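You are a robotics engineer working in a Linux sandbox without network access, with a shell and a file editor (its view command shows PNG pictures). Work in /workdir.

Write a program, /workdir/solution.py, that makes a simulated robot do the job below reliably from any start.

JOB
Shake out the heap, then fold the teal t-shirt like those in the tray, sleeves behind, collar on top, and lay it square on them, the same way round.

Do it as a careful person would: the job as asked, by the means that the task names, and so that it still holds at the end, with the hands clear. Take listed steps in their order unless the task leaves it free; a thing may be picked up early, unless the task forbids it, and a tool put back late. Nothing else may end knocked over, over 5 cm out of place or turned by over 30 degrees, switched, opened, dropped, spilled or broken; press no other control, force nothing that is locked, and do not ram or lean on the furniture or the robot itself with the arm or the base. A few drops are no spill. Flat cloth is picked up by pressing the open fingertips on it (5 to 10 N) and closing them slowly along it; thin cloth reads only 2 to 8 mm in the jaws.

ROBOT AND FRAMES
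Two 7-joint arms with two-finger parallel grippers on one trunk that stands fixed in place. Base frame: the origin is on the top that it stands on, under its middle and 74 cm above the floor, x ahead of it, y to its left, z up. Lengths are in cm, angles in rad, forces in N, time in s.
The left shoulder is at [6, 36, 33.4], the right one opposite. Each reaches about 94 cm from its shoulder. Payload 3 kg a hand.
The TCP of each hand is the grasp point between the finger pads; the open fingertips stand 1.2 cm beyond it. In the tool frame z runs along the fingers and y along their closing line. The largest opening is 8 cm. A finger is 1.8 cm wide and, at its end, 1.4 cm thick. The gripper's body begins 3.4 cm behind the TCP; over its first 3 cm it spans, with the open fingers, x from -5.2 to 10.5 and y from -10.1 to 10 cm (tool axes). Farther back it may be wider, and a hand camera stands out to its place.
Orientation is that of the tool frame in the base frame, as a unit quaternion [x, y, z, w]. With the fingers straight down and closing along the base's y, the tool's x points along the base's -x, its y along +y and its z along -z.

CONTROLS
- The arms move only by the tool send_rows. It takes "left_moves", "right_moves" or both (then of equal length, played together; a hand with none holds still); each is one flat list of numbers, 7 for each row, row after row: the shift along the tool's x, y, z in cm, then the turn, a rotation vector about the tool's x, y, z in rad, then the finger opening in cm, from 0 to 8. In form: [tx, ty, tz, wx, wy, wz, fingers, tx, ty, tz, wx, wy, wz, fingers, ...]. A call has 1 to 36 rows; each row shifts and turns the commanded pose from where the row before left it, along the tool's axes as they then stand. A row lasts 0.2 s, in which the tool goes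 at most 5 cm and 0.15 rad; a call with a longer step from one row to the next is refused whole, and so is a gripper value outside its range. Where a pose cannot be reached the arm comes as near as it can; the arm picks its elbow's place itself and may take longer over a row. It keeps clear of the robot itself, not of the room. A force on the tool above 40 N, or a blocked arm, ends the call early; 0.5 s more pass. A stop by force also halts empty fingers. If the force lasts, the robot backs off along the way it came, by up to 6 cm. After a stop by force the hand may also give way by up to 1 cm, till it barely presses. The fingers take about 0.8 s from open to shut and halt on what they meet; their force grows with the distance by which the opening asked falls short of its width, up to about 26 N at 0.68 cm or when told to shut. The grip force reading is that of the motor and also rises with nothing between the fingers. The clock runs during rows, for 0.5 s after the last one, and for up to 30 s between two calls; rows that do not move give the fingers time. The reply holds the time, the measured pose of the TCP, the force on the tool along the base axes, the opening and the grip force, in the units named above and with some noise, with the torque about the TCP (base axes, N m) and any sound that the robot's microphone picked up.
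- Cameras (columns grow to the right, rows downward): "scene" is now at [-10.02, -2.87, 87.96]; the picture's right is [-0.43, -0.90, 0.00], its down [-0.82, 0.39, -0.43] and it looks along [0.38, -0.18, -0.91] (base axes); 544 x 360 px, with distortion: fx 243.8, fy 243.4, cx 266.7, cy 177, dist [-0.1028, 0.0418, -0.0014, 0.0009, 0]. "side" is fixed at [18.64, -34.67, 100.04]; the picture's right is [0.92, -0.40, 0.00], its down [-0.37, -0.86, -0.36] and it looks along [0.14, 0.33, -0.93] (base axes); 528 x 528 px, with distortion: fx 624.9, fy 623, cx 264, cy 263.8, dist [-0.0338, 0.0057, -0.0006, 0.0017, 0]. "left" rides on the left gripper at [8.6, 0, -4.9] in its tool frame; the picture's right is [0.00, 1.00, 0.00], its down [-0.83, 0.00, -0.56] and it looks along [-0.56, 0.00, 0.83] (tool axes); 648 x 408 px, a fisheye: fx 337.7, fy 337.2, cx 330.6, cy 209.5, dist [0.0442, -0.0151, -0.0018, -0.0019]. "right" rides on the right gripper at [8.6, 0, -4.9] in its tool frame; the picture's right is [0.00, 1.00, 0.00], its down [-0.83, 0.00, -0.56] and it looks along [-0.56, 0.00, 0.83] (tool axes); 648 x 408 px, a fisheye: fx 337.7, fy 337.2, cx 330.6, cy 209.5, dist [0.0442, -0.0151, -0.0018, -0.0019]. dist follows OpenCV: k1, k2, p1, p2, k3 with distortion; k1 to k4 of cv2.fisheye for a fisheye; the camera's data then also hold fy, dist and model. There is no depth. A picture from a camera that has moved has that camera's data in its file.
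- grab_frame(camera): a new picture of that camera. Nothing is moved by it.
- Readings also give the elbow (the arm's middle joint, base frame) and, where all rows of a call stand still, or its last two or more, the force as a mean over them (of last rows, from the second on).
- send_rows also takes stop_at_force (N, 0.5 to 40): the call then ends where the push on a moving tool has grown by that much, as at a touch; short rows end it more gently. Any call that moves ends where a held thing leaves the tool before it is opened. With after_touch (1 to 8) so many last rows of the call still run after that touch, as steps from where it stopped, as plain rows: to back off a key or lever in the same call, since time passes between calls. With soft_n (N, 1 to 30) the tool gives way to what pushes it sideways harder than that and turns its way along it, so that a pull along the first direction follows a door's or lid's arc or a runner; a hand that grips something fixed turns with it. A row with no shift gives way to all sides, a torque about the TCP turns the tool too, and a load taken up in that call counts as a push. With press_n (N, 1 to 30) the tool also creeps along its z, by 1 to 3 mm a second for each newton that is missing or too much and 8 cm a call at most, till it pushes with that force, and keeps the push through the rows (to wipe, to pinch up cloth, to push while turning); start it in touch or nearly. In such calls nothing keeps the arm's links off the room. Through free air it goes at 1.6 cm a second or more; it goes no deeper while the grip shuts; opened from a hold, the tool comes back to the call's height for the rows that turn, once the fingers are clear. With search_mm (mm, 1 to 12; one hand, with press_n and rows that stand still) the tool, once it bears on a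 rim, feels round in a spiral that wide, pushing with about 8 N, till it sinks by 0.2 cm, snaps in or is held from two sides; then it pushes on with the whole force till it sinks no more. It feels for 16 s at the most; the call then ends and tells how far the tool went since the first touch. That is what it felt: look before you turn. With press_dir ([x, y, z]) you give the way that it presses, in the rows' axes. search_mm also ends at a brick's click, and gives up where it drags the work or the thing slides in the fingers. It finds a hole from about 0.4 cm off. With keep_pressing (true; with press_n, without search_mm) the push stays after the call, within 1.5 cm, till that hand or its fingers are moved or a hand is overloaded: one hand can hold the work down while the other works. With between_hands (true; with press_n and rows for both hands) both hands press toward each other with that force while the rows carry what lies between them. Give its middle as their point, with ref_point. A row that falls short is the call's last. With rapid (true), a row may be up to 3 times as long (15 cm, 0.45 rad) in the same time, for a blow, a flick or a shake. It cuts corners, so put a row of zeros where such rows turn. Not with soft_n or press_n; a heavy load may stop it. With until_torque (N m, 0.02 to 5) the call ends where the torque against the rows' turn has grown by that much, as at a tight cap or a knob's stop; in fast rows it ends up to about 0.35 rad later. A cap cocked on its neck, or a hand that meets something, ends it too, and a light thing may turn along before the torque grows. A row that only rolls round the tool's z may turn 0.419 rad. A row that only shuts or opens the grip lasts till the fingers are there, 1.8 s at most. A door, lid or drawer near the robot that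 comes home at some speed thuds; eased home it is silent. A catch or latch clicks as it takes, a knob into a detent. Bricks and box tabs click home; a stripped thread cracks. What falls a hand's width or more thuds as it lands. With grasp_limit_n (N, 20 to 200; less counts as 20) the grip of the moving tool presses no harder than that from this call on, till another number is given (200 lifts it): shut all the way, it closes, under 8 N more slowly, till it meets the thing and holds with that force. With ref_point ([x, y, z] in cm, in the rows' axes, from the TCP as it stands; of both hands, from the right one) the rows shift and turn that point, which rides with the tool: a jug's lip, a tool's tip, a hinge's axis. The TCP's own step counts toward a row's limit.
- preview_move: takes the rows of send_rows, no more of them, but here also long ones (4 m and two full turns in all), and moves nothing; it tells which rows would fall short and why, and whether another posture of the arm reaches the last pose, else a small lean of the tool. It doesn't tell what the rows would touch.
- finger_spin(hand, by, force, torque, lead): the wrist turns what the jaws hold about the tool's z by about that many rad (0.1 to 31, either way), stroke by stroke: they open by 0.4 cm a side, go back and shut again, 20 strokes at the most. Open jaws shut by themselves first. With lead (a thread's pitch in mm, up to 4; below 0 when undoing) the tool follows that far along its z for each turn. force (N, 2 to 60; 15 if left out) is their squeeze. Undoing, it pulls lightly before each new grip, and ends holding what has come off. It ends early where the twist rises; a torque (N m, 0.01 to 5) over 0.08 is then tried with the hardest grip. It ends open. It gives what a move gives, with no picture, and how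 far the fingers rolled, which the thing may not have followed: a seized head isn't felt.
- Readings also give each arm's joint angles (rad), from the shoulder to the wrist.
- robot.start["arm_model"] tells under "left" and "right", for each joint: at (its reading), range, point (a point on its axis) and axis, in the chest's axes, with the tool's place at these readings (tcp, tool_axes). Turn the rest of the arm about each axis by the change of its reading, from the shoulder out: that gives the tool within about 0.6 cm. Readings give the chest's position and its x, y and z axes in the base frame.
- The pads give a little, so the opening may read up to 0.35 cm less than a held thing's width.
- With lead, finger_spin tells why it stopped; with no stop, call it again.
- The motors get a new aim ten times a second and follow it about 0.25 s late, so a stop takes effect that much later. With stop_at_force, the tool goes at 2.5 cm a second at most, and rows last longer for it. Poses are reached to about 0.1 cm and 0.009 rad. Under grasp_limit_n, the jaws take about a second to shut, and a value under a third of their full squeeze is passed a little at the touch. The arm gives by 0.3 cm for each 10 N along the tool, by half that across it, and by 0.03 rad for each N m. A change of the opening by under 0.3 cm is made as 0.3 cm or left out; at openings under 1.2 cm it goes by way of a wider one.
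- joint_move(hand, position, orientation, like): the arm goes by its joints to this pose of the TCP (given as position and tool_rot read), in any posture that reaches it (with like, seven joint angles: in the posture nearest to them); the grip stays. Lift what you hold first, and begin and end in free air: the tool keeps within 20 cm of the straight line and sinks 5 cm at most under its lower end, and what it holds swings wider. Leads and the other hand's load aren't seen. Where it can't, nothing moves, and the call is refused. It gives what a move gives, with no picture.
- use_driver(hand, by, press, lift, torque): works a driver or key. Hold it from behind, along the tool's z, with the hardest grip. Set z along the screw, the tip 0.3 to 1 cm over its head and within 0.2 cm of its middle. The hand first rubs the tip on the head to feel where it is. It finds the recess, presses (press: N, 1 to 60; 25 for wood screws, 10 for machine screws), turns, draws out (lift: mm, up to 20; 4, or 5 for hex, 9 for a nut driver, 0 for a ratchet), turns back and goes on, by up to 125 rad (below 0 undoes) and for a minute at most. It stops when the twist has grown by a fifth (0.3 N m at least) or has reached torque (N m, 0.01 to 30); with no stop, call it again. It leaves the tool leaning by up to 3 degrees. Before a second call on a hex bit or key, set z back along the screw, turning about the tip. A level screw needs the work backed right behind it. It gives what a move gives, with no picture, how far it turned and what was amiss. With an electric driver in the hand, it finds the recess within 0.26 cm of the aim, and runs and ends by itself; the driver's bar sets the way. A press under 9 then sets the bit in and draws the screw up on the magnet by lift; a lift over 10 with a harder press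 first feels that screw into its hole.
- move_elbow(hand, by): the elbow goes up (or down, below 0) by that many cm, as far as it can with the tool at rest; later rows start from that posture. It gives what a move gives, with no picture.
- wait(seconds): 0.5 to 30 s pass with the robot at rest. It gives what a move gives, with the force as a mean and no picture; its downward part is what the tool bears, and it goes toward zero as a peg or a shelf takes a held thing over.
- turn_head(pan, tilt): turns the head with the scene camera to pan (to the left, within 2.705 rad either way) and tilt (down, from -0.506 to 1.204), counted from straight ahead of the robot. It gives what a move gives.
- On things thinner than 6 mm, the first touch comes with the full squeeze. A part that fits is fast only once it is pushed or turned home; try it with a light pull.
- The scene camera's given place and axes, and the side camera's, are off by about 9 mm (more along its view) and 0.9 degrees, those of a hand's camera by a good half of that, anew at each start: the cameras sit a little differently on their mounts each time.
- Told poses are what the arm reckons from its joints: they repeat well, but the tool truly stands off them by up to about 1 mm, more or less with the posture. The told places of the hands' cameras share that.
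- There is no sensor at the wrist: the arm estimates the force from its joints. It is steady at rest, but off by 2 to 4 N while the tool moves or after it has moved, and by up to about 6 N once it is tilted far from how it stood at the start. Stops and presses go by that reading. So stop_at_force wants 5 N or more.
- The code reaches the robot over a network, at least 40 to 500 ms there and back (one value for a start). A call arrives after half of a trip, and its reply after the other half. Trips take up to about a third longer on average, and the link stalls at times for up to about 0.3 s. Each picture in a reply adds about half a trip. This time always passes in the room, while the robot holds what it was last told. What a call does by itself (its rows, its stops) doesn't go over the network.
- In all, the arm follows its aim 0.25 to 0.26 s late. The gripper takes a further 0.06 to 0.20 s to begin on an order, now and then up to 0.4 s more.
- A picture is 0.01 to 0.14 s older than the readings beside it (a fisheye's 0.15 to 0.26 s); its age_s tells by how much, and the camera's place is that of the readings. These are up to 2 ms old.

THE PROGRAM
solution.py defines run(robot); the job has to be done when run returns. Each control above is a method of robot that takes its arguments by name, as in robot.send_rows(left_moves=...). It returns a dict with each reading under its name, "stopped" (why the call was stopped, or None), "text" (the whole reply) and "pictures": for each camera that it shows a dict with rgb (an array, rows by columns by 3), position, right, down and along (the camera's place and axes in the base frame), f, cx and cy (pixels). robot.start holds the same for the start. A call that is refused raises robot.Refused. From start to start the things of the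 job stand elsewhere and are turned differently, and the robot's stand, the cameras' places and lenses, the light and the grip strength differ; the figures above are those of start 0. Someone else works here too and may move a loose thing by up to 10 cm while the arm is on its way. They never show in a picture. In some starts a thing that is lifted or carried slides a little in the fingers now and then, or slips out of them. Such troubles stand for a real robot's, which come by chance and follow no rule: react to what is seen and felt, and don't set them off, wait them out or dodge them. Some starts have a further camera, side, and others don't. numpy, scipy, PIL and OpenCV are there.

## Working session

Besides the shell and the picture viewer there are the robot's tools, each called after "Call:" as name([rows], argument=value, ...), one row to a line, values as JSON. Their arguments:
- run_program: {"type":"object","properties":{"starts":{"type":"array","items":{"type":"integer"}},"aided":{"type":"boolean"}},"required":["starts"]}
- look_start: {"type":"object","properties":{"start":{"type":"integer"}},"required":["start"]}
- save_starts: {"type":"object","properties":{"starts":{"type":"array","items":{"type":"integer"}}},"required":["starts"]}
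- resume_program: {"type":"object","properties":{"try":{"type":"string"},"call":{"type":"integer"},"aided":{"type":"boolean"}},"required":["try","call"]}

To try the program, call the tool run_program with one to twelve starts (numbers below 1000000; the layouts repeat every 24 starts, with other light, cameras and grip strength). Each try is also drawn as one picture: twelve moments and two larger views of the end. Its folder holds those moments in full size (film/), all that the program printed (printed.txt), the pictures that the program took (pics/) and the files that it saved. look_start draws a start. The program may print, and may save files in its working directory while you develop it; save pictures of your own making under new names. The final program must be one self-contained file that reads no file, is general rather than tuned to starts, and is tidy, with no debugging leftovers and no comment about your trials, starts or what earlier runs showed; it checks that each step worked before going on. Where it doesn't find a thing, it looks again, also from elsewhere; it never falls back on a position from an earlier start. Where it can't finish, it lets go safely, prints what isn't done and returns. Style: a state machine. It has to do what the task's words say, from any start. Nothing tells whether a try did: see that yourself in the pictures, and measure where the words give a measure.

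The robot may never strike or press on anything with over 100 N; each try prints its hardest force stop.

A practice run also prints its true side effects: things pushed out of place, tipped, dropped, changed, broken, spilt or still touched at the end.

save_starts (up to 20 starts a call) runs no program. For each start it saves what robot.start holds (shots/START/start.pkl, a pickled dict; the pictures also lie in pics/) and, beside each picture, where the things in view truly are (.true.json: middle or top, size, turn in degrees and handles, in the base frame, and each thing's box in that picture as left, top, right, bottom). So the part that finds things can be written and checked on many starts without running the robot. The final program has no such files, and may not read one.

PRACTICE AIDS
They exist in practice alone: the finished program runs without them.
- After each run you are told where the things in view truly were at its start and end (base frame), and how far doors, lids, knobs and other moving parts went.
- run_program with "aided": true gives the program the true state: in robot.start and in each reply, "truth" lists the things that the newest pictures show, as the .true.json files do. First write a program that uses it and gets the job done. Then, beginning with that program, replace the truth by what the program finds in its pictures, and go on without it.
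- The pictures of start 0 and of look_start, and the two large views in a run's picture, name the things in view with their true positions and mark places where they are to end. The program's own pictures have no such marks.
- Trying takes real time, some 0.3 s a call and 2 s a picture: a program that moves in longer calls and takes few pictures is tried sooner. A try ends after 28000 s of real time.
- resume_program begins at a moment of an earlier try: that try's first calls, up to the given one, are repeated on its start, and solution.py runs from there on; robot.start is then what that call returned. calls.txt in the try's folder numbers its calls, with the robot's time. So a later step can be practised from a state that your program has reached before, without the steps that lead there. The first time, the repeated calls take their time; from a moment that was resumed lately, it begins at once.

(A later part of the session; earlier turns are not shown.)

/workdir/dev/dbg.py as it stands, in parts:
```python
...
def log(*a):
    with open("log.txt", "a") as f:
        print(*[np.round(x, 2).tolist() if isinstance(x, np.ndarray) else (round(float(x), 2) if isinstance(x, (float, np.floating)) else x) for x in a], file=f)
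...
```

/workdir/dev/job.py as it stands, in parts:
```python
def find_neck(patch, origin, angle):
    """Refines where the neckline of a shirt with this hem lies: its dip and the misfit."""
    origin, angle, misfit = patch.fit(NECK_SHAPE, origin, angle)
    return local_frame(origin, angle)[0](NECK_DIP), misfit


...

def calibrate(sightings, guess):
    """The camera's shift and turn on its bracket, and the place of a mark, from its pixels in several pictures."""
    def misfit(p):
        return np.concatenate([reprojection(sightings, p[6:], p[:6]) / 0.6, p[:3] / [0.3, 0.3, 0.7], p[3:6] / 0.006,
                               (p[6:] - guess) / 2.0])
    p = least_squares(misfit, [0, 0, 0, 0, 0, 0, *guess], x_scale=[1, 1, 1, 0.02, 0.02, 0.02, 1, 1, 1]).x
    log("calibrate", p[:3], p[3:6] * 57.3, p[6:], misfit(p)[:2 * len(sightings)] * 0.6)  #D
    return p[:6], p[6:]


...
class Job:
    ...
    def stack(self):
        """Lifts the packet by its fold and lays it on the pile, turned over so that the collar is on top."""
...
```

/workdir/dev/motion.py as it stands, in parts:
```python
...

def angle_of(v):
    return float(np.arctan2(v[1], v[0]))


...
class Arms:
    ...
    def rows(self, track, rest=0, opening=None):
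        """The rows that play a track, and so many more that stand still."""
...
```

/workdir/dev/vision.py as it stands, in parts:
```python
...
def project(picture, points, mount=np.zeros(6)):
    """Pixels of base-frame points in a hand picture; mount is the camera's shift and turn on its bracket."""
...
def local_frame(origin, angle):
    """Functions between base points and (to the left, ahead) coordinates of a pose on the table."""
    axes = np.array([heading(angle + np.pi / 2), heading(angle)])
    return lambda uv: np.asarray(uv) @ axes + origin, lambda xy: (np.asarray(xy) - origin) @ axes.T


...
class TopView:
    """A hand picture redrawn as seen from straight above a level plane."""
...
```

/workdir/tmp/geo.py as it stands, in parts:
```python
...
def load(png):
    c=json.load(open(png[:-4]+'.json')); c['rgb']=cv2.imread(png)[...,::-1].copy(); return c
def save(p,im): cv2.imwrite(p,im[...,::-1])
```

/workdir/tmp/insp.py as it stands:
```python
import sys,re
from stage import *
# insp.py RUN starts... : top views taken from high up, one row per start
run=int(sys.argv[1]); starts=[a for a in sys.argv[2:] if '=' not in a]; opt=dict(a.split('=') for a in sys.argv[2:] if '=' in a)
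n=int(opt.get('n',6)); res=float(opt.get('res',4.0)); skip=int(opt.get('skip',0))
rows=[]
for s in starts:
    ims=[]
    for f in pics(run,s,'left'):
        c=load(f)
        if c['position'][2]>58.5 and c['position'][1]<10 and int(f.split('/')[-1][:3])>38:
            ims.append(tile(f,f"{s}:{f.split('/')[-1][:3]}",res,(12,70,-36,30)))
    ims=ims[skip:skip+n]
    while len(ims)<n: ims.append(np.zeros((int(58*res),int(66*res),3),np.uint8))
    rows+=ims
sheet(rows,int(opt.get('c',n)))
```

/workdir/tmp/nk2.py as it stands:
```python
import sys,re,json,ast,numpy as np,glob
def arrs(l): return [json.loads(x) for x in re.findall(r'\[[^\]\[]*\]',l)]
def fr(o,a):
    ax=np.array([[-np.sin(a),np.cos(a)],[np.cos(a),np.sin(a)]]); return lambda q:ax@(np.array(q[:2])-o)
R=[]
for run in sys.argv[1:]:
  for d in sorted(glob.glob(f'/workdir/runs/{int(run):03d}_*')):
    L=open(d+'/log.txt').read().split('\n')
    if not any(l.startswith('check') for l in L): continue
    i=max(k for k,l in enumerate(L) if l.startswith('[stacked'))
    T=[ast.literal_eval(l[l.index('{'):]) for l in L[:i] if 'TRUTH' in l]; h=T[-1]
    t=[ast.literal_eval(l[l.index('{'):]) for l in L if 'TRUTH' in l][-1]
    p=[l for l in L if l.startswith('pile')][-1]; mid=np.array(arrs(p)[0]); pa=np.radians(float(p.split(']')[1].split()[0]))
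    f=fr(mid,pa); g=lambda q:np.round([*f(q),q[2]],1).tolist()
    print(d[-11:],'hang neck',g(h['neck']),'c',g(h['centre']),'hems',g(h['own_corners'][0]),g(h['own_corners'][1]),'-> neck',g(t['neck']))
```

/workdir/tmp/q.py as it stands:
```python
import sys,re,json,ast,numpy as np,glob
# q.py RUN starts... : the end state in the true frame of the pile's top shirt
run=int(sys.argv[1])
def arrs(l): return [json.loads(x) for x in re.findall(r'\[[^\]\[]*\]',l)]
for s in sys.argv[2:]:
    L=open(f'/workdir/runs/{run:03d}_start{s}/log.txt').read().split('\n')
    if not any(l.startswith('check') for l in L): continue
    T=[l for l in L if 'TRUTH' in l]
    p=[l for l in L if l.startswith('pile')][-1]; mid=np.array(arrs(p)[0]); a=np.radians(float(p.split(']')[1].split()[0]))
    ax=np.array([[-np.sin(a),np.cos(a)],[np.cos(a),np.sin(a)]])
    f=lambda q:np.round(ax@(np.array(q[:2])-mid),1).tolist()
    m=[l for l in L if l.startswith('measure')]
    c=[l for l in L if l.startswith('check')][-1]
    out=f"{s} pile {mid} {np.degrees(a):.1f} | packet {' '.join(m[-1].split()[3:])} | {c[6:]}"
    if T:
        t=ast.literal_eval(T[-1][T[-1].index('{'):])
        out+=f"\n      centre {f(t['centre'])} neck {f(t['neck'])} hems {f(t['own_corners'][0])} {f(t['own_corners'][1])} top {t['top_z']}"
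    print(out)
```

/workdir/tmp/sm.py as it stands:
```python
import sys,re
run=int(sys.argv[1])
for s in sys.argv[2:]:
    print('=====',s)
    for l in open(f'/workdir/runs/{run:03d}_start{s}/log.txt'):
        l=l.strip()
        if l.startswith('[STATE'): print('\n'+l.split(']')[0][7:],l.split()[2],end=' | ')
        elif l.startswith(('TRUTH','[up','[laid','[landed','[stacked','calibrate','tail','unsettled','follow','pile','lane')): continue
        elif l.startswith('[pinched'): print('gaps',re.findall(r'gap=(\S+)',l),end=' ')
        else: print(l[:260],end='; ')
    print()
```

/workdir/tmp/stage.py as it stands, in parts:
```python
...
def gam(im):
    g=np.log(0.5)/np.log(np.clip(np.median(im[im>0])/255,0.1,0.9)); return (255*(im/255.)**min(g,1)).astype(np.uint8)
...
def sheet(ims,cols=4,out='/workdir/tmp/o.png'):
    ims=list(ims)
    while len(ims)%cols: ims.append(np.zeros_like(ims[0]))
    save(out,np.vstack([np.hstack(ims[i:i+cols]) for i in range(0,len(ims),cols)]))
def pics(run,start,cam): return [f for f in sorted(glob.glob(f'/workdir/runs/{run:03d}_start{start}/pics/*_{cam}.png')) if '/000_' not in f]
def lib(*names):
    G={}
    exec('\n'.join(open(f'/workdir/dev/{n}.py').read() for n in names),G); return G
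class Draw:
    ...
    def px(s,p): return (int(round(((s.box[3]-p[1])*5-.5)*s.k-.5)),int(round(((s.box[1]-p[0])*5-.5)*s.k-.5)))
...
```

```bash
cd /workdir; S="116 61 65 82 52 73 77 74 48 54 60 70"; python3 tmp/q.py 48 $S; python3 tmp/sm.py 48 54 74 65 | cut -c1-420; python3 tmp/nk.py 48; python3 tmp/nk2.py 48
```

```text
116 pile [38.82 40.61] 5.2 | packet -0.05 width 18.47 length 22.57 out 0.26 | [-9.44, -10.79] [9.92, 11.37] 377.52 21.36 print 0.84 -0.59 3.38 overhang 1.07
      centre [-0.1, 1.2] neck [0.9, -9.9] hems [-4.1, -8.2] [8.6, -7.4] top 8.0
61 pile [45.94 40.04] 3.3 | packet -0.06 width 18.43 length 21.64 out 0.22 | [-11.29, -10.59] [8.59, 12.5] 396.72 20.4 print -1.4 0.17 3.43 overhang 2.44
      centre [-1.0, 2.1] neck [-4.1, -8.4] hems [-5.9, -6.9] [3.1, -8.4] top 8.7
65 pile [46.86 35.92] 8.3 | packet -0.04 width 16.86 length 21.6 out 0.21 | [-9.0, -10.93] [8.31, 11.58] 352.08 21.44 print -0.6 -0.8 3.14 overhang 0.84
      centre [-0.4, 1.5] neck [-1.3, -9.5] hems [-3.8, -7.7] [2.1, -6.5] top 8.2
82 pile [43.76 40.34] 7.5 | packet 0.03 width 17.44 length 21.72 out 0.16 | [-8.66, -9.99] [9.25, 11.95] 358.4 20.6 print -0.57 0.64 3.14 overhang 1.25
      centre [-0.0, 2.4] neck [-0.5, -8.6] hems [-3.9, -8.6] [3.8, -7.2] top 8.0
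52 pile [50.46 41.4 ] 1.6 | packet 0.04 width 18.75 length 22.19 out 0.39 | [-10.26, -12.12] [10.49, 12.17] 411.04 20.24 print 0.22 -1.16 3.21 overhang 1.6
      centre [0.2, 1.4] neck [-1.8, -10.2] hems [-4.4, -7.2] [5.4, -7.9] top 8.0
73 pile [44.47 39.01] 14.8 | packet -0.07 width 18.41 length 21.55 out 0.33 | [-9.76, -11.11] [9.79, 11.7] 392.84 21.72 print -0.22 -0.84 3.59 overhang 0.99
      centre [-0.2, 1.6] neck [-0.4, -10.1] hems [-5.5, -7.8] [3.4, -6.6] top 8.1
77 pile [41.3  39.58] 3.8 | packet -0.03 width 18.9 length 21.81 out 0.3 | [-9.8, -10.95] [9.67, 11.32] 381.36 20.64 print -0.41 -0.63 3.35 overhang 0.95
      centre [-0.3, 1.4] neck [-0.9, -9.8] hems [-5.1, -8.4] [5.4, -8.1] top 8.1
74 pile [47.22 35.43] -4.6 | packet -0.05 width 18.91 length 21.58 out 0.42 | [-10.6, -12.14] [8.95, 11.79] 401.64 20.32 print -1.11 -0.98 3.73 overhang 1.75
      centre [-0.7, 1.4] neck [-2.5, -10.2] hems [-4.8, -8.1] [4.4, -7.4] top 8.2
48 pile [41.05 39.66] -13.0 | packet -0.06 width 18.37 length 22.17 out 0.4 | [-10.08, -12.6] [9.8, 11.63] 417.72 21.6 print 0.11 -2.44 3.38 overhang 1.71
      centre [-0.3, 0.7] neck [0.2, -11.7] hems [-4.9, -6.5] [4.3, -7.1] top 8.3
54 pile [47.91 35.83] 5.8 | packet 0.03 width 19.61 length 22.82 out 0.68 | [-11.09, -12.92] [10.99, 10.8] 445.48 23.0 print 0.02 -3.34 3.52 overhang 2.12
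      centre [-0.2, -0.2] neck [-0.8, -12.0] hems [-6.2, -8.6] [7.6, -8.2] top 8.2
60 pile [47.97 41.35] 11.9 | packet -0.03 width 19.75 length 21.78 out 0.26 | [-11.65, -11.83] [9.77, 12.22] 423.2 20.08 print -0.64 -0.92 3.87 overhang 2.75
      centre [-0.6, 1.7] neck [-2.6, -9.6] hems [-8.0, -6.4] [5.4, -7.4] top 8.7
70 pile [49.77 35.1 ] -2.4 | packet 0.04 width 18.44 length 22.84 out 0.21 | [-9.94, -11.7] [10.23, 12.04] 423.16 20.96 print 0.22 -1.57 3.43 overhang 1.38
      centre [0.1, 1.3] neck [0.7, -10.7] hems [-5.6, -7.1] [6.1, -6.7] top 7.9
===== 54

survey t=0.0 | edge 68.2; 
shake_out t=41.7 | gaps ['0.38', '7.99'] 
hang t=52.1 | 
take_end t=62.7 | gaps ['0.38', '0.43'] 
open_out t=75.7 | 
inspect t=88.5 | inspect area 1052.64 cut False hem [45.06, -24.95] 102.38 0.88 motif 0.0 edge 68.2; 
take_corners t=95.9 | corners 1.17 [30.53, -34.95] [29.18, 16.64] [59.01, -21.93]; gaps ['0.46', '0.35'] 
lay_out t=108.7 | 
inspect t=123.4 | inspect area 1063.96 cut False hem [37.76, -8.45] -1.95 0.52 motif 0.0 edge 68.2; tips [[25.33, 21.7], [25.05, 22.95]]; 
draw_flat t=131.3 | gaps ['0.38', '0.35'] 
inspect t=153.0 | inspect area 1505.6 cut False hem [22.7, -8.39] -1.52 0.63 motif 0.0 edge 68.2; tips [[25.91, 32.31], [24.01, 33.44]]; neck 1.47 41.44 0.55; 
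fold_left t=161.2 | side 1 [23.35, 31.98]; gaps ['0.35', '0.27'] 
fold_right t=181.4 | half [-0.68, 0.8] -2.89 0.55 10.1; side -1 [21.87, 32.87]; gaps ['0.27', '0.27'] 
fold_hem t=208.2 | measure [21.42, -8.97] -0.01 width 18.44 length 44.28 out 0.38; gaps ['0.41', '0.51'] 
stack t=239.8 | measure [44.06, -9.5] 0.03 width 19.61 length 22.82 out 0.68; gaps ['0.7', '0.7'] [lifted] t=268.2 real=1432 L [57.99, -1.46, 31.02, -1.56, 0.0, -0.15] gap=0.7 F=[-1.4, -0.5, -1.7] E=[20.0, 28.0, 62.0] R [58.22, -17.17, 31.03, 1.58, -0.0, 0.1] gap=0.65 F=[0.6, 1.1, -2.6] E=[15.0, -33.0, 65.0]; elbow left 6.21 [-4.6, 33.5, 64.2]; elbow right -6.73 [21.3, -19.29, 56.93]; [over] t=277.2 real=1516 L [31.4
check t=286.6 | check [-11.09, -12.91] [11.07, 10.82] 444.4 23.08 print 0.01 -3.29 3.44 overhang 2.12; 
shake_out t=297.7 | 
take_back t=297.7 | gaps ['0.0', '3.54'] SETBACK the pinch caught no cloth; 
recover t=311.1 | 
inspect t=314.0 | 
check t=332.5 | check [-11.09, -12.92] [10.99, 10.82] 446.04 23.0 print 0.03 -3.32 3.43 overhang 2.12; 
shake_out t=338.9 | 
take_back t=338.9 | gaps ['0.0', '3.54'] SETBACK the pinch caught no cloth; 
recover t=352.2 | 
inspect t=355.2 | 
check t=372.3 | check [-11.09, -12.91] [10.99, 10.8] 445.08 22.76 print 0.01 -3.34 3.44 overhang 2.12; 
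shake_out t=378.7 | 
take_back t=378.7 | gaps ['0.0', '3.54'] SETBACK the pinch caught no cloth; 
recover t=392.1 | 
inspect t=395.1 | 
check t=413.8 | check [-11.09, -12.92] [10.99, 10.8] 445.48 23.0 print 0.02 -3.34 3.52 overhang 2.12; 
shake_out t=419.6 | 
take_back t=419.6 | gaps ['0.0', '3.54'] SETBACK the pinch caught no cloth; 
recover t=432.2 | 
inspect t=435.3 | 
withdraw t=452.4 | 
===== 74

survey t=0.0 | edge 68.2; 
shake_out t=37.5 | gaps ['0.43', '8.0'] 
hang t=48.6 | 
take_end t=59.3 | gaps ['0.4', '0.47'] 
open_out t=71.7 | 
inspect t=84.8 | inspect area 988.44 cut False hem [45.03, -25.27] 102.62 0.97 motif 0.0 edge 68.2; 
take_corners t=92.2 | corners 1.29 [30.84, -34.94] [29.64, 15.92] [58.62, -22.72]; gaps ['0.47', '0.37'] 
lay_out t=105.5 | 
inspect t=120.0 | inspect area 1034.6 cut False hem [37.77, -8.41] -2.01 0.32 motif 0.0 edge 68.2; tips [[24.91, 21.51], [25.21, 22.84]]; 
draw_flat t=127.9 | gaps ['0.53', '0.47'] 
inspect t=149.6 | inspect area 1433.88 cut False hem [23.02, -8.56] -1.51 0.4 motif 0.0 edge 68.2; tips [[25.25, 31.38], [20.5, 32.39]]; 
take_sleeves t=157.1 | gaps ['0.47', '0.4'] 
lay_out t=169.9 | 
inspect t=184.1 | inspect area 1006.72 cut False hem [38.61, -9.93] -0.76 0.37 motif 0.0 edge 68.2; tips [[25.5, 20.67], [22.37, 23.19]]; 
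draw_flat t=191.8 | gaps ['0.37', '0.37'] 
inspect t=214.3 | inspect area 1446.56 cut False hem [22.61, -9.79] -1.97 0.37 motif 0.0 edge 68.2; tips [[25.18, 31.76], [23.01, 32.96]]; neck 0.02 41.07 0.47; 
fold_left t=223.2 | side 1 [23.67, 30.77]; gaps ['0.25', '0.31'] 
fold_right t=244.3 | half [-0.6, 0.6] -1.59 0.53 9.73; side -1 [21.22, 32.18]; gaps ['0.31', '0.4'] 
fold_hem t=270.2 | measure [21.45, -10.17] -0.04 width 17.9 length 43.86 out 0.27; gaps ['0.71', '0.5'] 
stack t=302.9 | measure [44.24, -10.85] -0.05 width 18.91 length 21.58 out 0.42; gaps ['0.78', '0.9'] [lifted] t=331.9 real=1782 L [58.61, -3.93, 30.98, -1.62, -0.0, -0.15] gap=0.78 F=[-0.8, 3.2, -0.3] E=[21.0, 27.0, 61.0] R [57.98, -18.8, 30.97, 1.52, -0.0, 0.15] gap=0.84 F=[0.3, 1.0, 0.4] E=[14.0, -34.0, 65.0]; elbow left 7.06 [-5.11, 36.0, 64.1]; elbow right -7.14 [17.0, -16.59, 57.29]; [over] t=342.9 real=1870 L 
check t=353.2 | check [-10.6, -12.14] [8.95, 11.79] 401.64 20.32 print -1.11 -0.98 3.73 overhang 1.75; 
withdraw t=369.2 | 
===== 65

survey t=0.0 | edge 67.8; 
shake_out t=45.4 | gaps ['0.55', '7.99'] 
hang t=57.2 | 
take_end t=69.0 | gaps ['0.55', '0.55'] 
open_out t=83.7 | 
inspect t=98.4 | inspect area 995.16 cut False hem [57.8, -11.03] 177.41 0.37 motif 0.0 edge 67.8; 
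take_sleeves t=107.2 | SHORT stopped in row 8 (left hand): the force on the tool passed its limit at 40 N (the readings are from after the stop); the commanded pose is now the measured one []; SHORT stopped in row 2 (left hand): the force on the tool passed its limit at 40 N (the readings are from after the stop); the commanded pose is now the measured one []; SHORT stopped in row 5 (left hand): the force on the tool
recover t=124.5 | 
inspect t=132.4 | inspect area 999.44 cut False hem [57.78, -11.0] 177.57 0.38 motif 0.0 edge 67.8; 
take_sleeves t=141.2 | SHORT stopped in row 16 (left hand): the force on the tool passed its limit at 40 N (the readings are from after the stop); the commanded pose is now the measured one []; gaps ['0.37', '0.33'] 
lay_out t=157.5 | 
inspect t=173.9 | inspect area 940.68 cut False hem [39.5, -8.45] -0.13 0.32 motif 0.0 edge 67.8; tips [[24.74, 20.03], [23.97, 20.11]]; 
draw_flat t=181.5 | gaps ['0.33', '0.41'] 
inspect t=205.6 | inspect area 1418.44 cut False hem [23.56, -8.64] -0.9 0.34 motif 0.0 edge 67.8; tips [[24.59, 31.02], [24.4, 31.75]]; neck 0.31 40.11 0.48; 
fold_left t=214.1 | side 1 [22.85, 30.21]; gaps ['0.33', '0.3'] 
fold_right t=236.5 | half [-1.01, 0.51] 0.26 0.33 8.25; side -1 [22.94, 30.76]; gaps ['0.3', '0.26'] 
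fold_hem t=266.1 | measure [22.0, -9.31] 0.01 width 16.05 length 43.2 out 0.19; gaps ['0.7', '0.37'] 
stack t=299.9 | measure [44.54, -7.95] -0.04 width 16.86 length 21.6 out 0.21; gaps ['0.78', '0.81'] [lifted] t=333.1 real=1762 L [58.77, -1.86, 30.95, -1.59, -0.0, -0.15] gap=0.78 F=[-0.3, -0.7, -1.0] E=[21.0, 28.0, 61.0] R [58.3, -14.57, 31.09, 1.56, 0.01, 0.2] gap=0.81 F=[0.0, 2.8, 0.5] E=[15.0, -33.0, 65.0]; [over] t=343.3 real=1853 L [30.39, 39.96, 30.18, -1.42, -0.45, -0.25] gap=0.78 F=[1.7, -3.4, 0.4] E=[-6.0,
check t=356.0 | check [-9.0, -10.93] [8.31, 11.58] 352.08 21.44 print -0.6 -0.8 3.14 overhang 0.84; 
withdraw t=373.8 | 
48_start116 [1.77, 0.54, 0.88, -1.72, -2.86, -2.51, 5.15, 9.54, 0.86, 0.89, -1.27]
048_start48 [0.57, -0.31, 0.21, 1.15, -3.44, -0.57, -13.03, 9.47, 0.8, 0.8, -0.05]
048_start52 [0.61, 0.9, -1.81, 1.15, 2.29, 1.63, 1.62, 9.89, 0.77, 0.84, 1.17]
048_start54 [1.3, 13.64, -0.83, -0.57, 1.72, -7.0, 5.79, 10.1, 0.0, 3.54, 2.12]
048_start60 [1.13, 0.7, -2.62, 0.0, -1.72, -0.64, 11.89, 10.95, 0.7, 0.81, 0.18]
048_start61 [-0.13, -0.72, -4.07, 0.57, -3.44, -1.61, 3.28, 8.57, 0.8, 0.84, 1.68]
048_start65 [-0.31, -1.2, -1.25, 0.57, -2.29, -0.64, 8.33, 8.25, 0.78, 0.81, -0.16]
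048_start70 [0.23, 0.62, 0.65, 2.29, 2.29, 1.83, -2.4, 9.52, 0.82, 0.8, 1.44]
048_start73 [0.67, -0.16, -0.35, -0.57, -4.01, -2.87, 14.76, 9.39, 0.85, 0.8, 1.06]
048_start74 [0.67, 0.0, -2.45, -2.29, -2.86, -2.58, -4.6, 9.73, 0.78, 0.9, 0.82]
048_start77 [0.55, -1.1, -0.94, -0.57, -1.72, -0.87, 3.76, 9.51, 0.84, 0.87, -0.07]
048_start82 [-0.51, -0.12, -0.53, 0.57, 1.72, 1.09, 7.45, 8.89, 0.84, 0.85, 1.51]
[ 0.25  0.09  1.    0.11  0.19  0.06 -0.15 -0.    0.06  0.05 -0.32]
[ 0.54  1.07 -1.09  0.05 -1.19 -1.23  3.5   9.48  0.74  1.06  0.7 ] [0.64 3.85 1.39 1.23 2.36 2.31 7.2  0.68 0.23 0.75 0.94]
48_start116 hang neck [1.2, -18.2, 10.5] c [-0.2, -16.5, 21.6] hems [-4.1, -16.1, 11.0] [7.1, -14.6, 10.4] -> neck [0.9, -9.9, 4.7]
048_start48 hang neck [0.4, -17.8, 8.5] c [-0.2, -16.4, 21.0] hems [-4.1, -15.0, 12.3] [3.9, -15.7, 11.9] -> neck [0.2, -11.7, 4.7]
048_start52 hang neck [-0.2, -16.9, 9.1] c [0.1, -15.9, 21.1] hems [-3.5, -15.2, 10.8] [5.8, -15.1, 11.5] -> neck [-1.8, -10.2, 4.7]
048_start54 hang neck [0.3, -17.5, 8.5] c [0.0, -16.4, 20.6] hems [-4.4, -15.8, 10.8] [6.7, -16.1, 11.8] -> neck [-0.8, -12.0, 3.8]
048_start60 hang neck [-0.8, -17.3, 9.1] c [-0.2, -16.1, 21.0] hems [-6.1, -15.4, 11.4] [5.7, -15.7, 10.6] -> neck [-2.6, -9.6, 4.7]
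048_start61 hang neck [-2.4, -17.9, 10.4] c [-0.6, -15.9, 21.6] hems [-4.4, -15.1, 11.0] [3.5, -15.3, 11.0] -> neck [-4.1, -8.4, 4.7]
048_start65 hang neck [-0.5, -16.9, 10.0] c [-0.3, -16.1, 21.8] hems [-3.3, -14.8, 11.7] [1.7, -14.9, 11.7] -> neck [-1.3, -9.5, 4.7]
048_start70 hang neck [0.8, -16.7, 8.9] c [0.1, -15.8, 21.3] hems [-5.3, -14.8, 11.9] [5.7, -14.6, 12.5] -> neck [0.7, -10.7, 4.7]
048_start73 hang neck [-0.1, -17.5, 10.2] c [-0.4, -16.3, 21.8] hems [-5.4, -15.5, 10.8] [3.4, -15.5, 12.1] -> neck [-0.4, -10.1, 4.7]
048_start74 hang neck [-1.5, -16.5, 10.0] c [-0.4, -15.8, 21.7] hems [-3.8, -14.5, 11.0] [4.9, -14.9, 11.3] -> neck [-2.5, -10.2, 4.7]
048_start77 hang neck [-0.2, -17.6, 10.3] c [-0.2, -16.3, 21.7] hems [-4.3, -15.4, 10.5] [5.6, -15.5, 10.6] -> neck [-0.9, -9.8, 4.7]
048_start82 hang neck [-0.1, -17.4, 11.2] c [-0.0, -16.2, 22.2] hems [-3.0, -15.3, 9.8] [3.6, -15.8, 11.8] -> neck [-0.5, -8.6, 5.4]
```

```bash
cd /workdir && ls runs/048_start61/pics | tail -32 | grep png; cd tmp && cat geo.py | head -40 && cat > lf.py <<'E'
import sys
from stage import *
run=int(sys.argv[1]); rows=[]
for s in sys.argv[2:]:
    sc=pics(run,s,'scene')[-1]; n=int(sc.split('/')[-1][:3])
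    L=[f for f in pics(run,s,'left') if int(f.split('/')[-1][:3])<n][-1]; R=[f for f in pics(run,s,'right') if int(f.split('/')[-1][:3])<n][-1]
    rd=lambda f:gam(cv2.imread(f)[...,::-1])
    a,b=rd(L)[:,100:548],rd(R)[:,100:548]; c=cv2.resize(rd(sc)[60:264,190:400],None,fx=2,fy=2,interpolation=cv2.INTER_CUBIC)
    o=np.ascontiguousarray(np.hstack([a,b,c])); cv2.putText(o,s,(4,16),0,.6,(255,255,0),2); rows.append(o)
sheet(rows,1)
E
python3 lf.py 48 61 70 60
```

```text
049_right.png
070_left.png
094_left.png
110_left.png
126_left.png
141_left.png
157_left.png
161_left.png
171_left.png
172_right.png
174_scene.png
181_right.png
183_left.png
191_left.png
194_left.png
197_left.png
import numpy as np, cv2, json, pickle
def project(cam,P):
    P=np.asarray(P,float); d=P-np.asarray(cam['position'])
    x=d@np.asarray(cam['right']); y=d@np.asarray(cam['down']); z=d@np.asarray(cam['along'])
    k=cam['dist']
    if cam['model']=='fisheye':
        r=np.hypot(x,y); t=np.arctan2(r,z); t2=t*t
        td=t*(1+t2*(k[0]+t2*(k[1]+t2*(k[2]+t2*k[3]))))
        s=td/np.maximum(r,1e-9); u=x*s; v=y*s; ok=t<1.35
    else:
        zz=np.maximum(z,1e-3); a=x/zz; b=y/zz; r2=a*a+b*b
        g=1+r2*(k[0]+r2*(k[1]+r2*k[4]))
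        u=a*g+2*k[2]*a*b+k[3]*(r2+2*a*a); v=b*g+k[2]*(r2+2*b*b)+2*k[3]*a*b; ok=(z>1e-3)&(r2<4)
    U=np.stack([cam['cx']+cam['f']*u,cam['cy']+cam['fy']*v],-1)
    U[~ok]=-1e4
    return U
def ortho(cam,z=0,x0=-20,x1=70,y0=-60,y1=80,res=6):
    xs=x1-(np.arange(int((x1-x0)*res))+.5)/res; ys=y1-(np.arange(int((y1-y0)*res))+.5)/res
    X,Y=np.meshgrid(xs,ys,indexing='ij')
    U=project(cam,np.stack([X,Y,np.full_like(X,z)],-1)).astype(np.float32)
    return cv2.remap(cam['rgb'],U[...,0],U[...,1],cv2.INTER_CUBIC)
def grid(im,x1=70,y1=80,res=6,step=10):
    im=im.copy()
    for x in range(-100,200,step):
        r=int((x1-x)*res)
        if 0<=r<im.shape[0]: im[r]=im[r]//2+np.array([100,100,0],np.uint8); cv2.putText(im,str(x),(0,r),0,.4,(255,255,0))
    for y in range(-100,200,step):
        c=int((y1-y)*res)
        if 0<=c<im.shape[1]: im[:,c]=im[:,c]//2+np.array([100,100,0],np.uint8); cv2.putText(im,str(y),(c,10),0,.4,(255,255,0))
    return im
def load(png):
    c=json.load(open(png[:-4]+'.json')); c['rgb']=cv2.imread(png)[...,::-1].copy(); return c
def save(p,im): cv2.imwrite(p,im[...,::-1])
```

View /workdir/tmp/o.png

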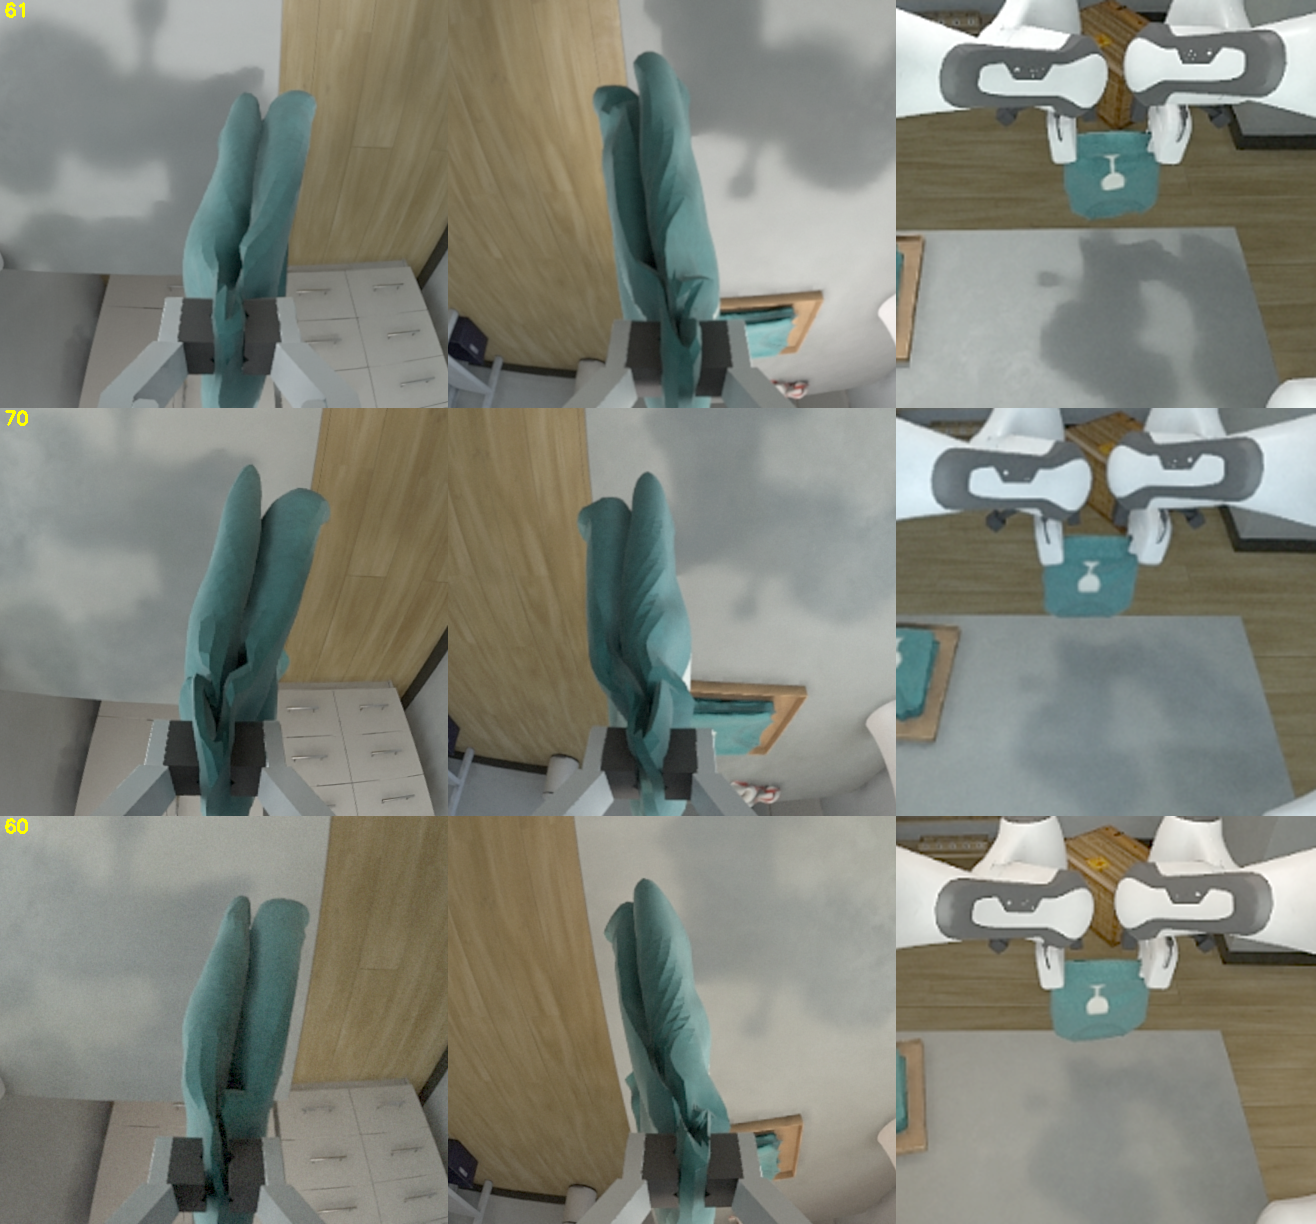

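```bash
cd /workdir/tmp && cat > hs.py <<'E'
import sys,re,ast,json
from stage import *
G=lib('motion','vision','dbg'); globals().update({k:G[k] for k in('TopView','local_frame','heading','angle_of')})
from scipy import ndimage
def arrs(l): return [json.loads(x) for x in re.findall(r'\[[^\]\[]*\]',l)]
def data(run,s):
    L=open(f'/workdir/runs/{run:03d}_start{s}/log.txt').read().split('\n')
    i=[k for k,l in enumerate(L) if l.startswith('[lifted')][0]; A=arrs(L[i][9:]); Lp,Rp=np.array(A[0]),np.array(A[3])
    t=ast.literal_eval(L[i+1][L[i+1].index('{'):])
    j=[k for k,l in enumerate(L) if l.startswith('check')][0]; e=[ast.literal_eval(l[l.index('{'):]) for l in L[:j] if 'TRUTH' in l][-1]
    c=arrs([l for l in L if l.startswith('calibrate')][0]); mount=np.array(c[0]+[a/57.3 for a in c[1]])
    p=[l for l in L if l.startswith('pile')][-1]; mid=np.array(arrs(p)[0]); pa=np.radians(float(p.split(']')[1].split()[0]))
    sc=pics(run,s,'scene')[-1]; n=int(sc.split('/')[-1][:3])
    P={k:load([f for f in pics(run,s,k) if int(f.split('/')[-1][:3])<n][-1]) for k in('left','right')}; P['scene']=load(sc)
    return dict(L=Lp,R=Rp,t=t,e=e,mount=mount,mid=mid,pa=pa,P=P,chk=L[j])
if __name__=='__main__':
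  R=[];ims=[]
  for s in sys.argv[2:]:
    D=data(int(sys.argv[1]),s); m=(D['L']+D['R'])/2; ang=angle_of(D['L'][:2]-D['R'][:2])-np.pi/2; tb,tl=local_frame(m[:2],ang)
    r=[]
    for side,sg in(('left',1),('right',-1)):
        v=TopView(D['P'][side],m[2]-18,D['mount'] if side=='left' else np.zeros(6))
        uv=tl(v.patches[0].outline)*[sg,1]; uv=uv[uv[:,0]>uv[:,0].max()-5.5]
        cut=(uv[:,1].min()+uv[:,1].max())/2
        r+=[uv[uv[:,1]<cut-0.5,0].max(),uv[uv[:,1]>cut+0.5,0].max()]
    # head camera
    c=D['P']['scene']; us=np.arange(-16,16,.1); zs=np.arange(4,-26,-.1); U,Z=np.meshgrid(us,zs)
    pts=np.dstack([tb(np.stack([U,np.full_like(U,-1.8)],-1)),m[2]+Z]); px=project(c,pts).astype(np.float32)
    im=cv2.remap(c['rgb'],px[...,0],px[...,1],cv2.INTER_CUBIC); f=im.astype(float)+1
    tint=((f[...,1]+f[...,2])/2-f[...,0])/f.sum(-1); teal=tint>0.075; lab,n=ndimage.label(teal); teal=lab==np.argmax(np.bincount(lab.ravel())[1:])+1
    full=ndimage.binary_fill_holes(teal); pr=full&~teal; top=Z[full].max(); bot=Z[full].min()
    a=U[full&(Z>top-3)&(Z<top-1)]; b=U[full&(Z<bot+8)&(Z>bot+3)]
    cov=np.cov(U[pr],Z[pr]); tilt=-cov[0,1]/(cov[1,1]-cov[0,0])
    hd=[U[pr].mean()-a.mean(), b.mean()-a.mean(), U[full&(Z<bot+3)].mean()-a.mean(), tilt*10, top-bot]
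    n=tl(D['t']['neck'][:2]); e=local_frame(D['mid'],D['pa'])[1](D['e']['neck'][:2]); hm=np.mean([tl(q[:2])[0] for q in D['t']['own_corners'][:2]])
    row=[n[0],e[0],hm,(r[0]-r[2])/2,(r[1]-r[3])/2,*hd,m[2]-D['t']['neck'][2],e[1]]
    R.append(row); print(s,np.round(row,2).tolist(),np.round(r,1))
    im=np.ascontiguousarray(gam(im)[:,::-1]); cv2.putText(im,f'{s} {n[0]:.1f} {e[0]:.1f}',(4,16),0,.55,(255,255,0),2); ims.append(im)
  R=np.array(R); np.set_printoptions(linewidth=200,suppress=True); print(np.corrcoef(R.T)[[0,1,2,10,11]].round(2)); np.save('hs.npy',R); sheet(ims,4)
E
python3 hs.py 48 116 61 65 82 52 73 77 74 48 54 60 70
```

```text
116 [0.78, 0.88, 1.16, -0.48, -0.36, 0.85, -0.08, 0.62, -0.31, 23.6, 20.06, -9.88] [7.3 7.2 8.3 7.9]
61 [-2.75, -4.07, -0.87, -1.67, -0.31, -0.77, -1.05, 0.54, -0.94, 20.2, 19.89, -8.39] [ 6.7  7.  10.   7.6]
65 [-0.76, -1.25, -1.18, -0.8, -1.31, -0.11, -0.05, -0.39, 0.65, 20.0, 20.12, -9.54] [6.4 4.3 8.  6.9]
82 [-0.25, -0.53, 0.36, -0.79, 0.1, -0.61, 0.11, 0.05, -0.38, 19.4, 19.16, -8.6] [6.9 7.3 8.5 7.1]
52 [-0.53, -1.81, 0.99, -0.42, 1.14, 0.74, 0.86, 2.81, -0.43, 21.7, 21.19, -10.22] [8.9 8.9 9.7 6.7]
73 [0.49, -0.35, -0.54, -0.25, -0.18, 0.43, 0.33, -0.4, 0.29, 18.3, 20.52, -10.09] [7.6 7.  8.1 7.4]
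77 [-0.53, -0.94, 0.42, -0.23, 0.94, -0.18, 0.1, -0.02, -0.23, 20.5, 20.0, -9.78] [7.3 8.5 7.7 6.6]
74 [-1.81, -2.45, 0.27, -1.1, -1.33, -0.23, -0.04, 2.29, -0.52, 22.1, 20.28, -10.16] [6.7 6.2 8.9 8.8]
48 [0.31, 0.21, -0.03, 0.07, -0.65, 0.37, 0.14, -0.05, 0.32, 21.4, 21.76, -11.7] [9.  6.9 8.8 8.2]
54 [-0.08, -0.83, 0.65, -0.37, 0.37, 0.43, -0.49, 0.57, -0.24, 27.1, 22.12, -11.95] [ 9.2  7.7 10.   6.9]
60 [-1.28, -2.62, -0.8, -0.91, -0.83, 0.14, -0.05, 1.42, -0.65, 21.8, 21.3, -9.62] [ 8.3  8.6 10.1 10.2]
70 [0.52, 0.65, 0.07, 0.17, 0.27, 1.41, 1.31, 1.5, 0.06, 19.1, 21.43, -10.71] [9.1 7.9 8.7 7.3]
[[ 1.    0.96  0.45  0.88  0.29  0.72  0.58 -0.27  0.62  0.04  0.28 -0.52]
 [ 0.96  1.    0.44  0.84  0.2   0.65  0.54 -0.31  0.63  0.01  0.17 -0.48]
 [ 0.45  0.44  1.    0.39  0.57  0.4   0.28  0.38 -0.21  0.49  0.1  -0.34]
 [ 0.28  0.17  0.1   0.51  0.13  0.62  0.26  0.29  0.19  0.48  1.   -0.86]
 [-0.52 -0.48 -0.34 -0.7  -0.11 -0.62 -0.28 -0.1  -0.41 -0.54 -0.86  1.  ]]
```

View /workdir/tmp/o.png

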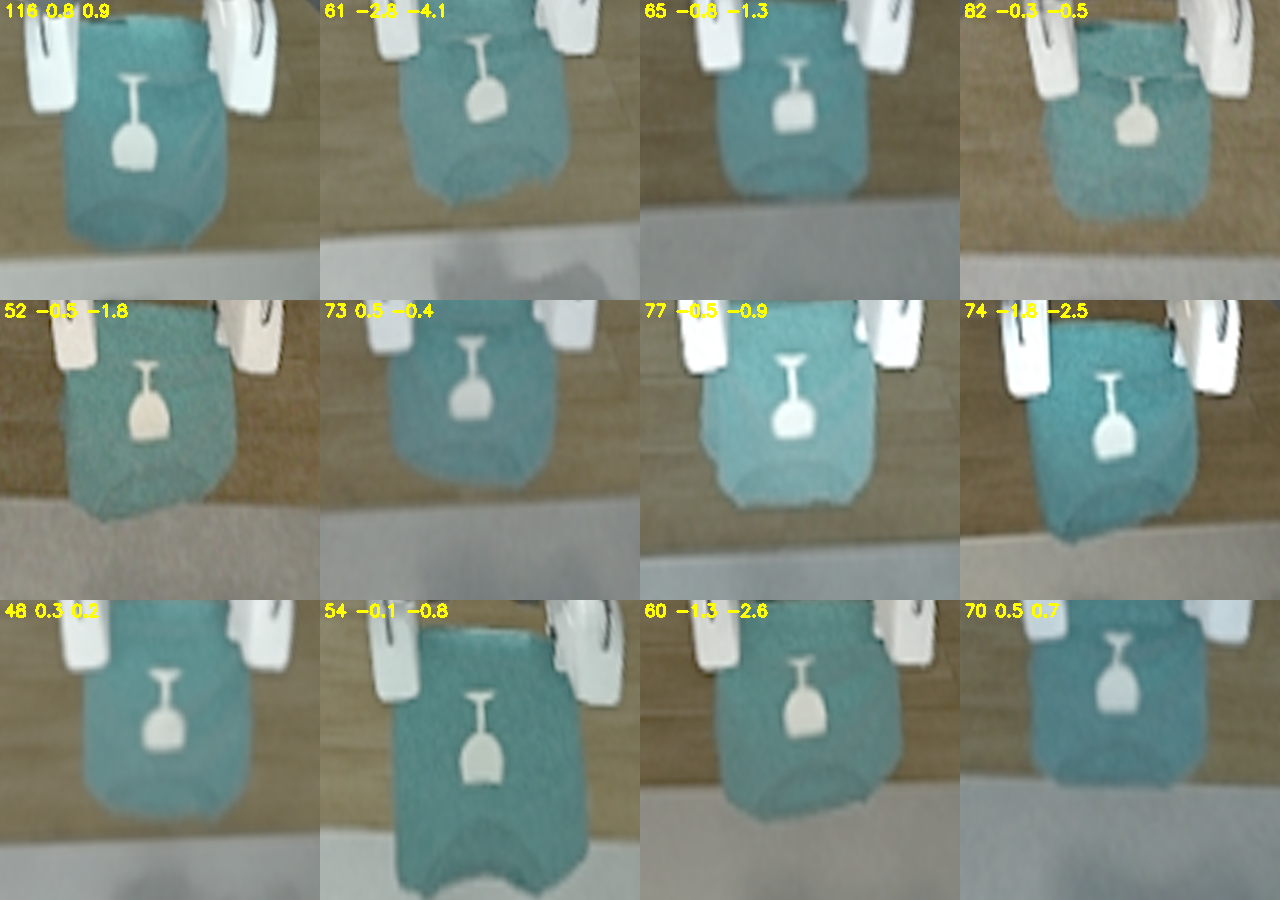

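```bash
cd /workdir && awk '/STATE take_back/{f=1} f&&/pinched/' runs/048_start54/log.txt | cut -c1-170; grep -h -A1 "SHORT" runs/048_start{65,116,61,52,77}/log.txt | cut -c1-250 | grep -v "^--"; grep -B3 -h "SHORT" runs/048_start{116,61,52,77}/log.txt | grep STATE | cut -c1-40
```

```text
[pinched] t=310.3 real=1668 L [54.91, 36.52, 7.03, -1.47, 0.0, 0.0] gap=0.0 F=[-0.5, 0.0, 0.6] E=[24.0, 36.0, 60.0] R [41.03, -75.99, 27.99, 0.2, -0.0, 0.0] gap=3.54 F=[0
[pinched] t=351.5 real=1747 L [51.4, 36.19, 7.61, -1.47, -0.0, -0.0] gap=0.0 F=[-0.2, 1.2, 2.8] E=[22.0, 36.0, 62.0] R [41.04, -76.09, 27.99, 0.2, -0.0, 0.0] gap=3.54 F=[
[pinched] t=391.3 real=1817 L [47.94, 35.82, 8.18, -1.46, -0.0, 0.0] gap=0.0 F=[0.0, 0.2, 1.9] E=[20.0, 36.0, 63.0] R [41.02, -76.02, 27.99, 0.2, -0.0, 0.0] gap=3.54 F=[1
[pinched] t=431.4 real=1873 L [54.85, 36.6, 8.04, -1.46, 0.0, 0.0] gap=0.0 F=[0.7, 0.5, 1.3] E=[24.0, 36.0, 61.0] R [41.02, -76.02, 27.99, 0.2, -0.0, 0.0] gap=3.54 F=[0.7
SHORT stopped in row 8 (left hand): the force on the tool passed its limit at 40 N (the readings are from after the stop); the commanded pose is now the measured one [] 
SHORT stopped in row 2 (left hand): the force on the tool passed its limit at 40 N (the readings are from after the stop); the commanded pose is now the measured one [] 
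SHORT stopped in row 5 (left hand): the force on the tool passed its limit at 40 N (the readings are from after the stop); the commanded pose is now the measured one [] 
SHORT stopped in row 4 (left hand): the force on the tool passed its limit at 40 N (the readings are from after the stop); the commanded pose is now the measured one [] 
SETBACK the pinch was stopped
SHORT stopped in row 16 (left hand): the force on the tool passed its limit at 40 N (the readings are from after the stop); the commanded pose is now the measured one [] 
[pinched] t=156.4 real=834 L [30.74, 13.31, 1.24, -1.57, -0.0, 0.0] gap=0.37 F=[0.5, 1.3, 6.8] E=[19.0, 24.0, 61.0] R [31.13, -30.13, 1.79, 1.57, 0.0, -0.4] gap=0.33 F=[-0.3, 1.2, 4.0] E=[22.0, -35.0, 62.0]
SHORT stopped in row 6 (right hand): the force on the tool passed its limit at 40 N (the readings are from after the stop); the commanded pose is now the measured one [] 
SHORT stopped in row 7 (right hand): the force on the tool passed its limit at 40 N (the readings are from after the stop); the commanded pose is now the measured one [] 
[pinched] t=80.1 real=430 L [43.94, 15.91, 9.89, -1.57, 0.0, 0.0] gap=0.4 F=[-0.7, -0.3, -1.7] E=[17.0, 29.0, 63.0] R [43.49, -29.03, 1.27, 1.55, -0.0, 0.0] gap=0.38 F=[-1.8, 1.3, 6.0] E=[25.0, -32.0, 60.0]
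SHORT stopped in row 15 (left hand): the force on the tool passed its limit at 40 N (the readings are from after the stop); the commanded pose is now the measured one [] 
SHORT stopped in row 3 (right hand): the force on the tool passed its limit at 40 N (the readings are from after the stop); the commanded pose is now the measured one [] 
[pinched] t=110.5 real=633 L [29.03, 13.7, 1.26, -1.58, 0.0, 0.0] gap=0.36 F=[-0.1, -1.6, 0.8] E=[19.0, 24.0, 61.0] R [28.5, -31.64, 1.7, 1.55, -0.01, -0.6] gap=0.64 F=[0.2, -0.7, 2.1] E=[21.0, -32.0, 62.0]
SHORT stopped in row 9 (left hand): the force on the tool passed its limit at 40 N (the readings are from after the stop); the commanded pose is now the measured one [] 
SHORT stopped in row 8 (left hand): the force on the tool passed its limit at 40 N (the readings are from after the stop); the commanded pose is now the measured one [] 
[pinched] t=106.6 real=629 L [30.66, 14.47, 1.22, -0.85, -0.0, 0.0] gap=0.43 F=[0.0, 0.2, 5.8] E=[20.0, 24.0, 61.0] R [60.16, -18.89, 1.59, 2.29, 0.0, -0.0] gap=0.36 F=[-1.6, 0.7, 4.3] E=[30.0, -29.0, 54.0]
SHORT stopped in row 15 (left hand): the force on the tool passed its limit at 40 N (the readings are from after the stop); the commanded pose is now the measured one [] 
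[pinched] t=102.7 real=571 L [29.94, 14.71, 1.24, -1.58, 0.0, 0.0] gap=0.45 F=[-0.2, -1.2, 6.9] E=[19.0, 24.0, 61.0] R [29.75, -31.96, 1.69, 1.57, -0.01, -0.55] gap=0.42 F=[2.1, -4.3, 3.9] E=[22.0, -34.0, 62.0]
[STATE take_end] t=66.0 real=296 L [44.0
[STATE take_sleeves] t=95.8 real=556 L [
[STATE take_corners] t=92.6 real=572 L [
[STATE take_sleeves] t=90.4 real=524 L [
```

```bash
cd /workdir/tmp && python3 insp.py 48 65 74 54 n=5 res=4
```

```text
(no output)
```

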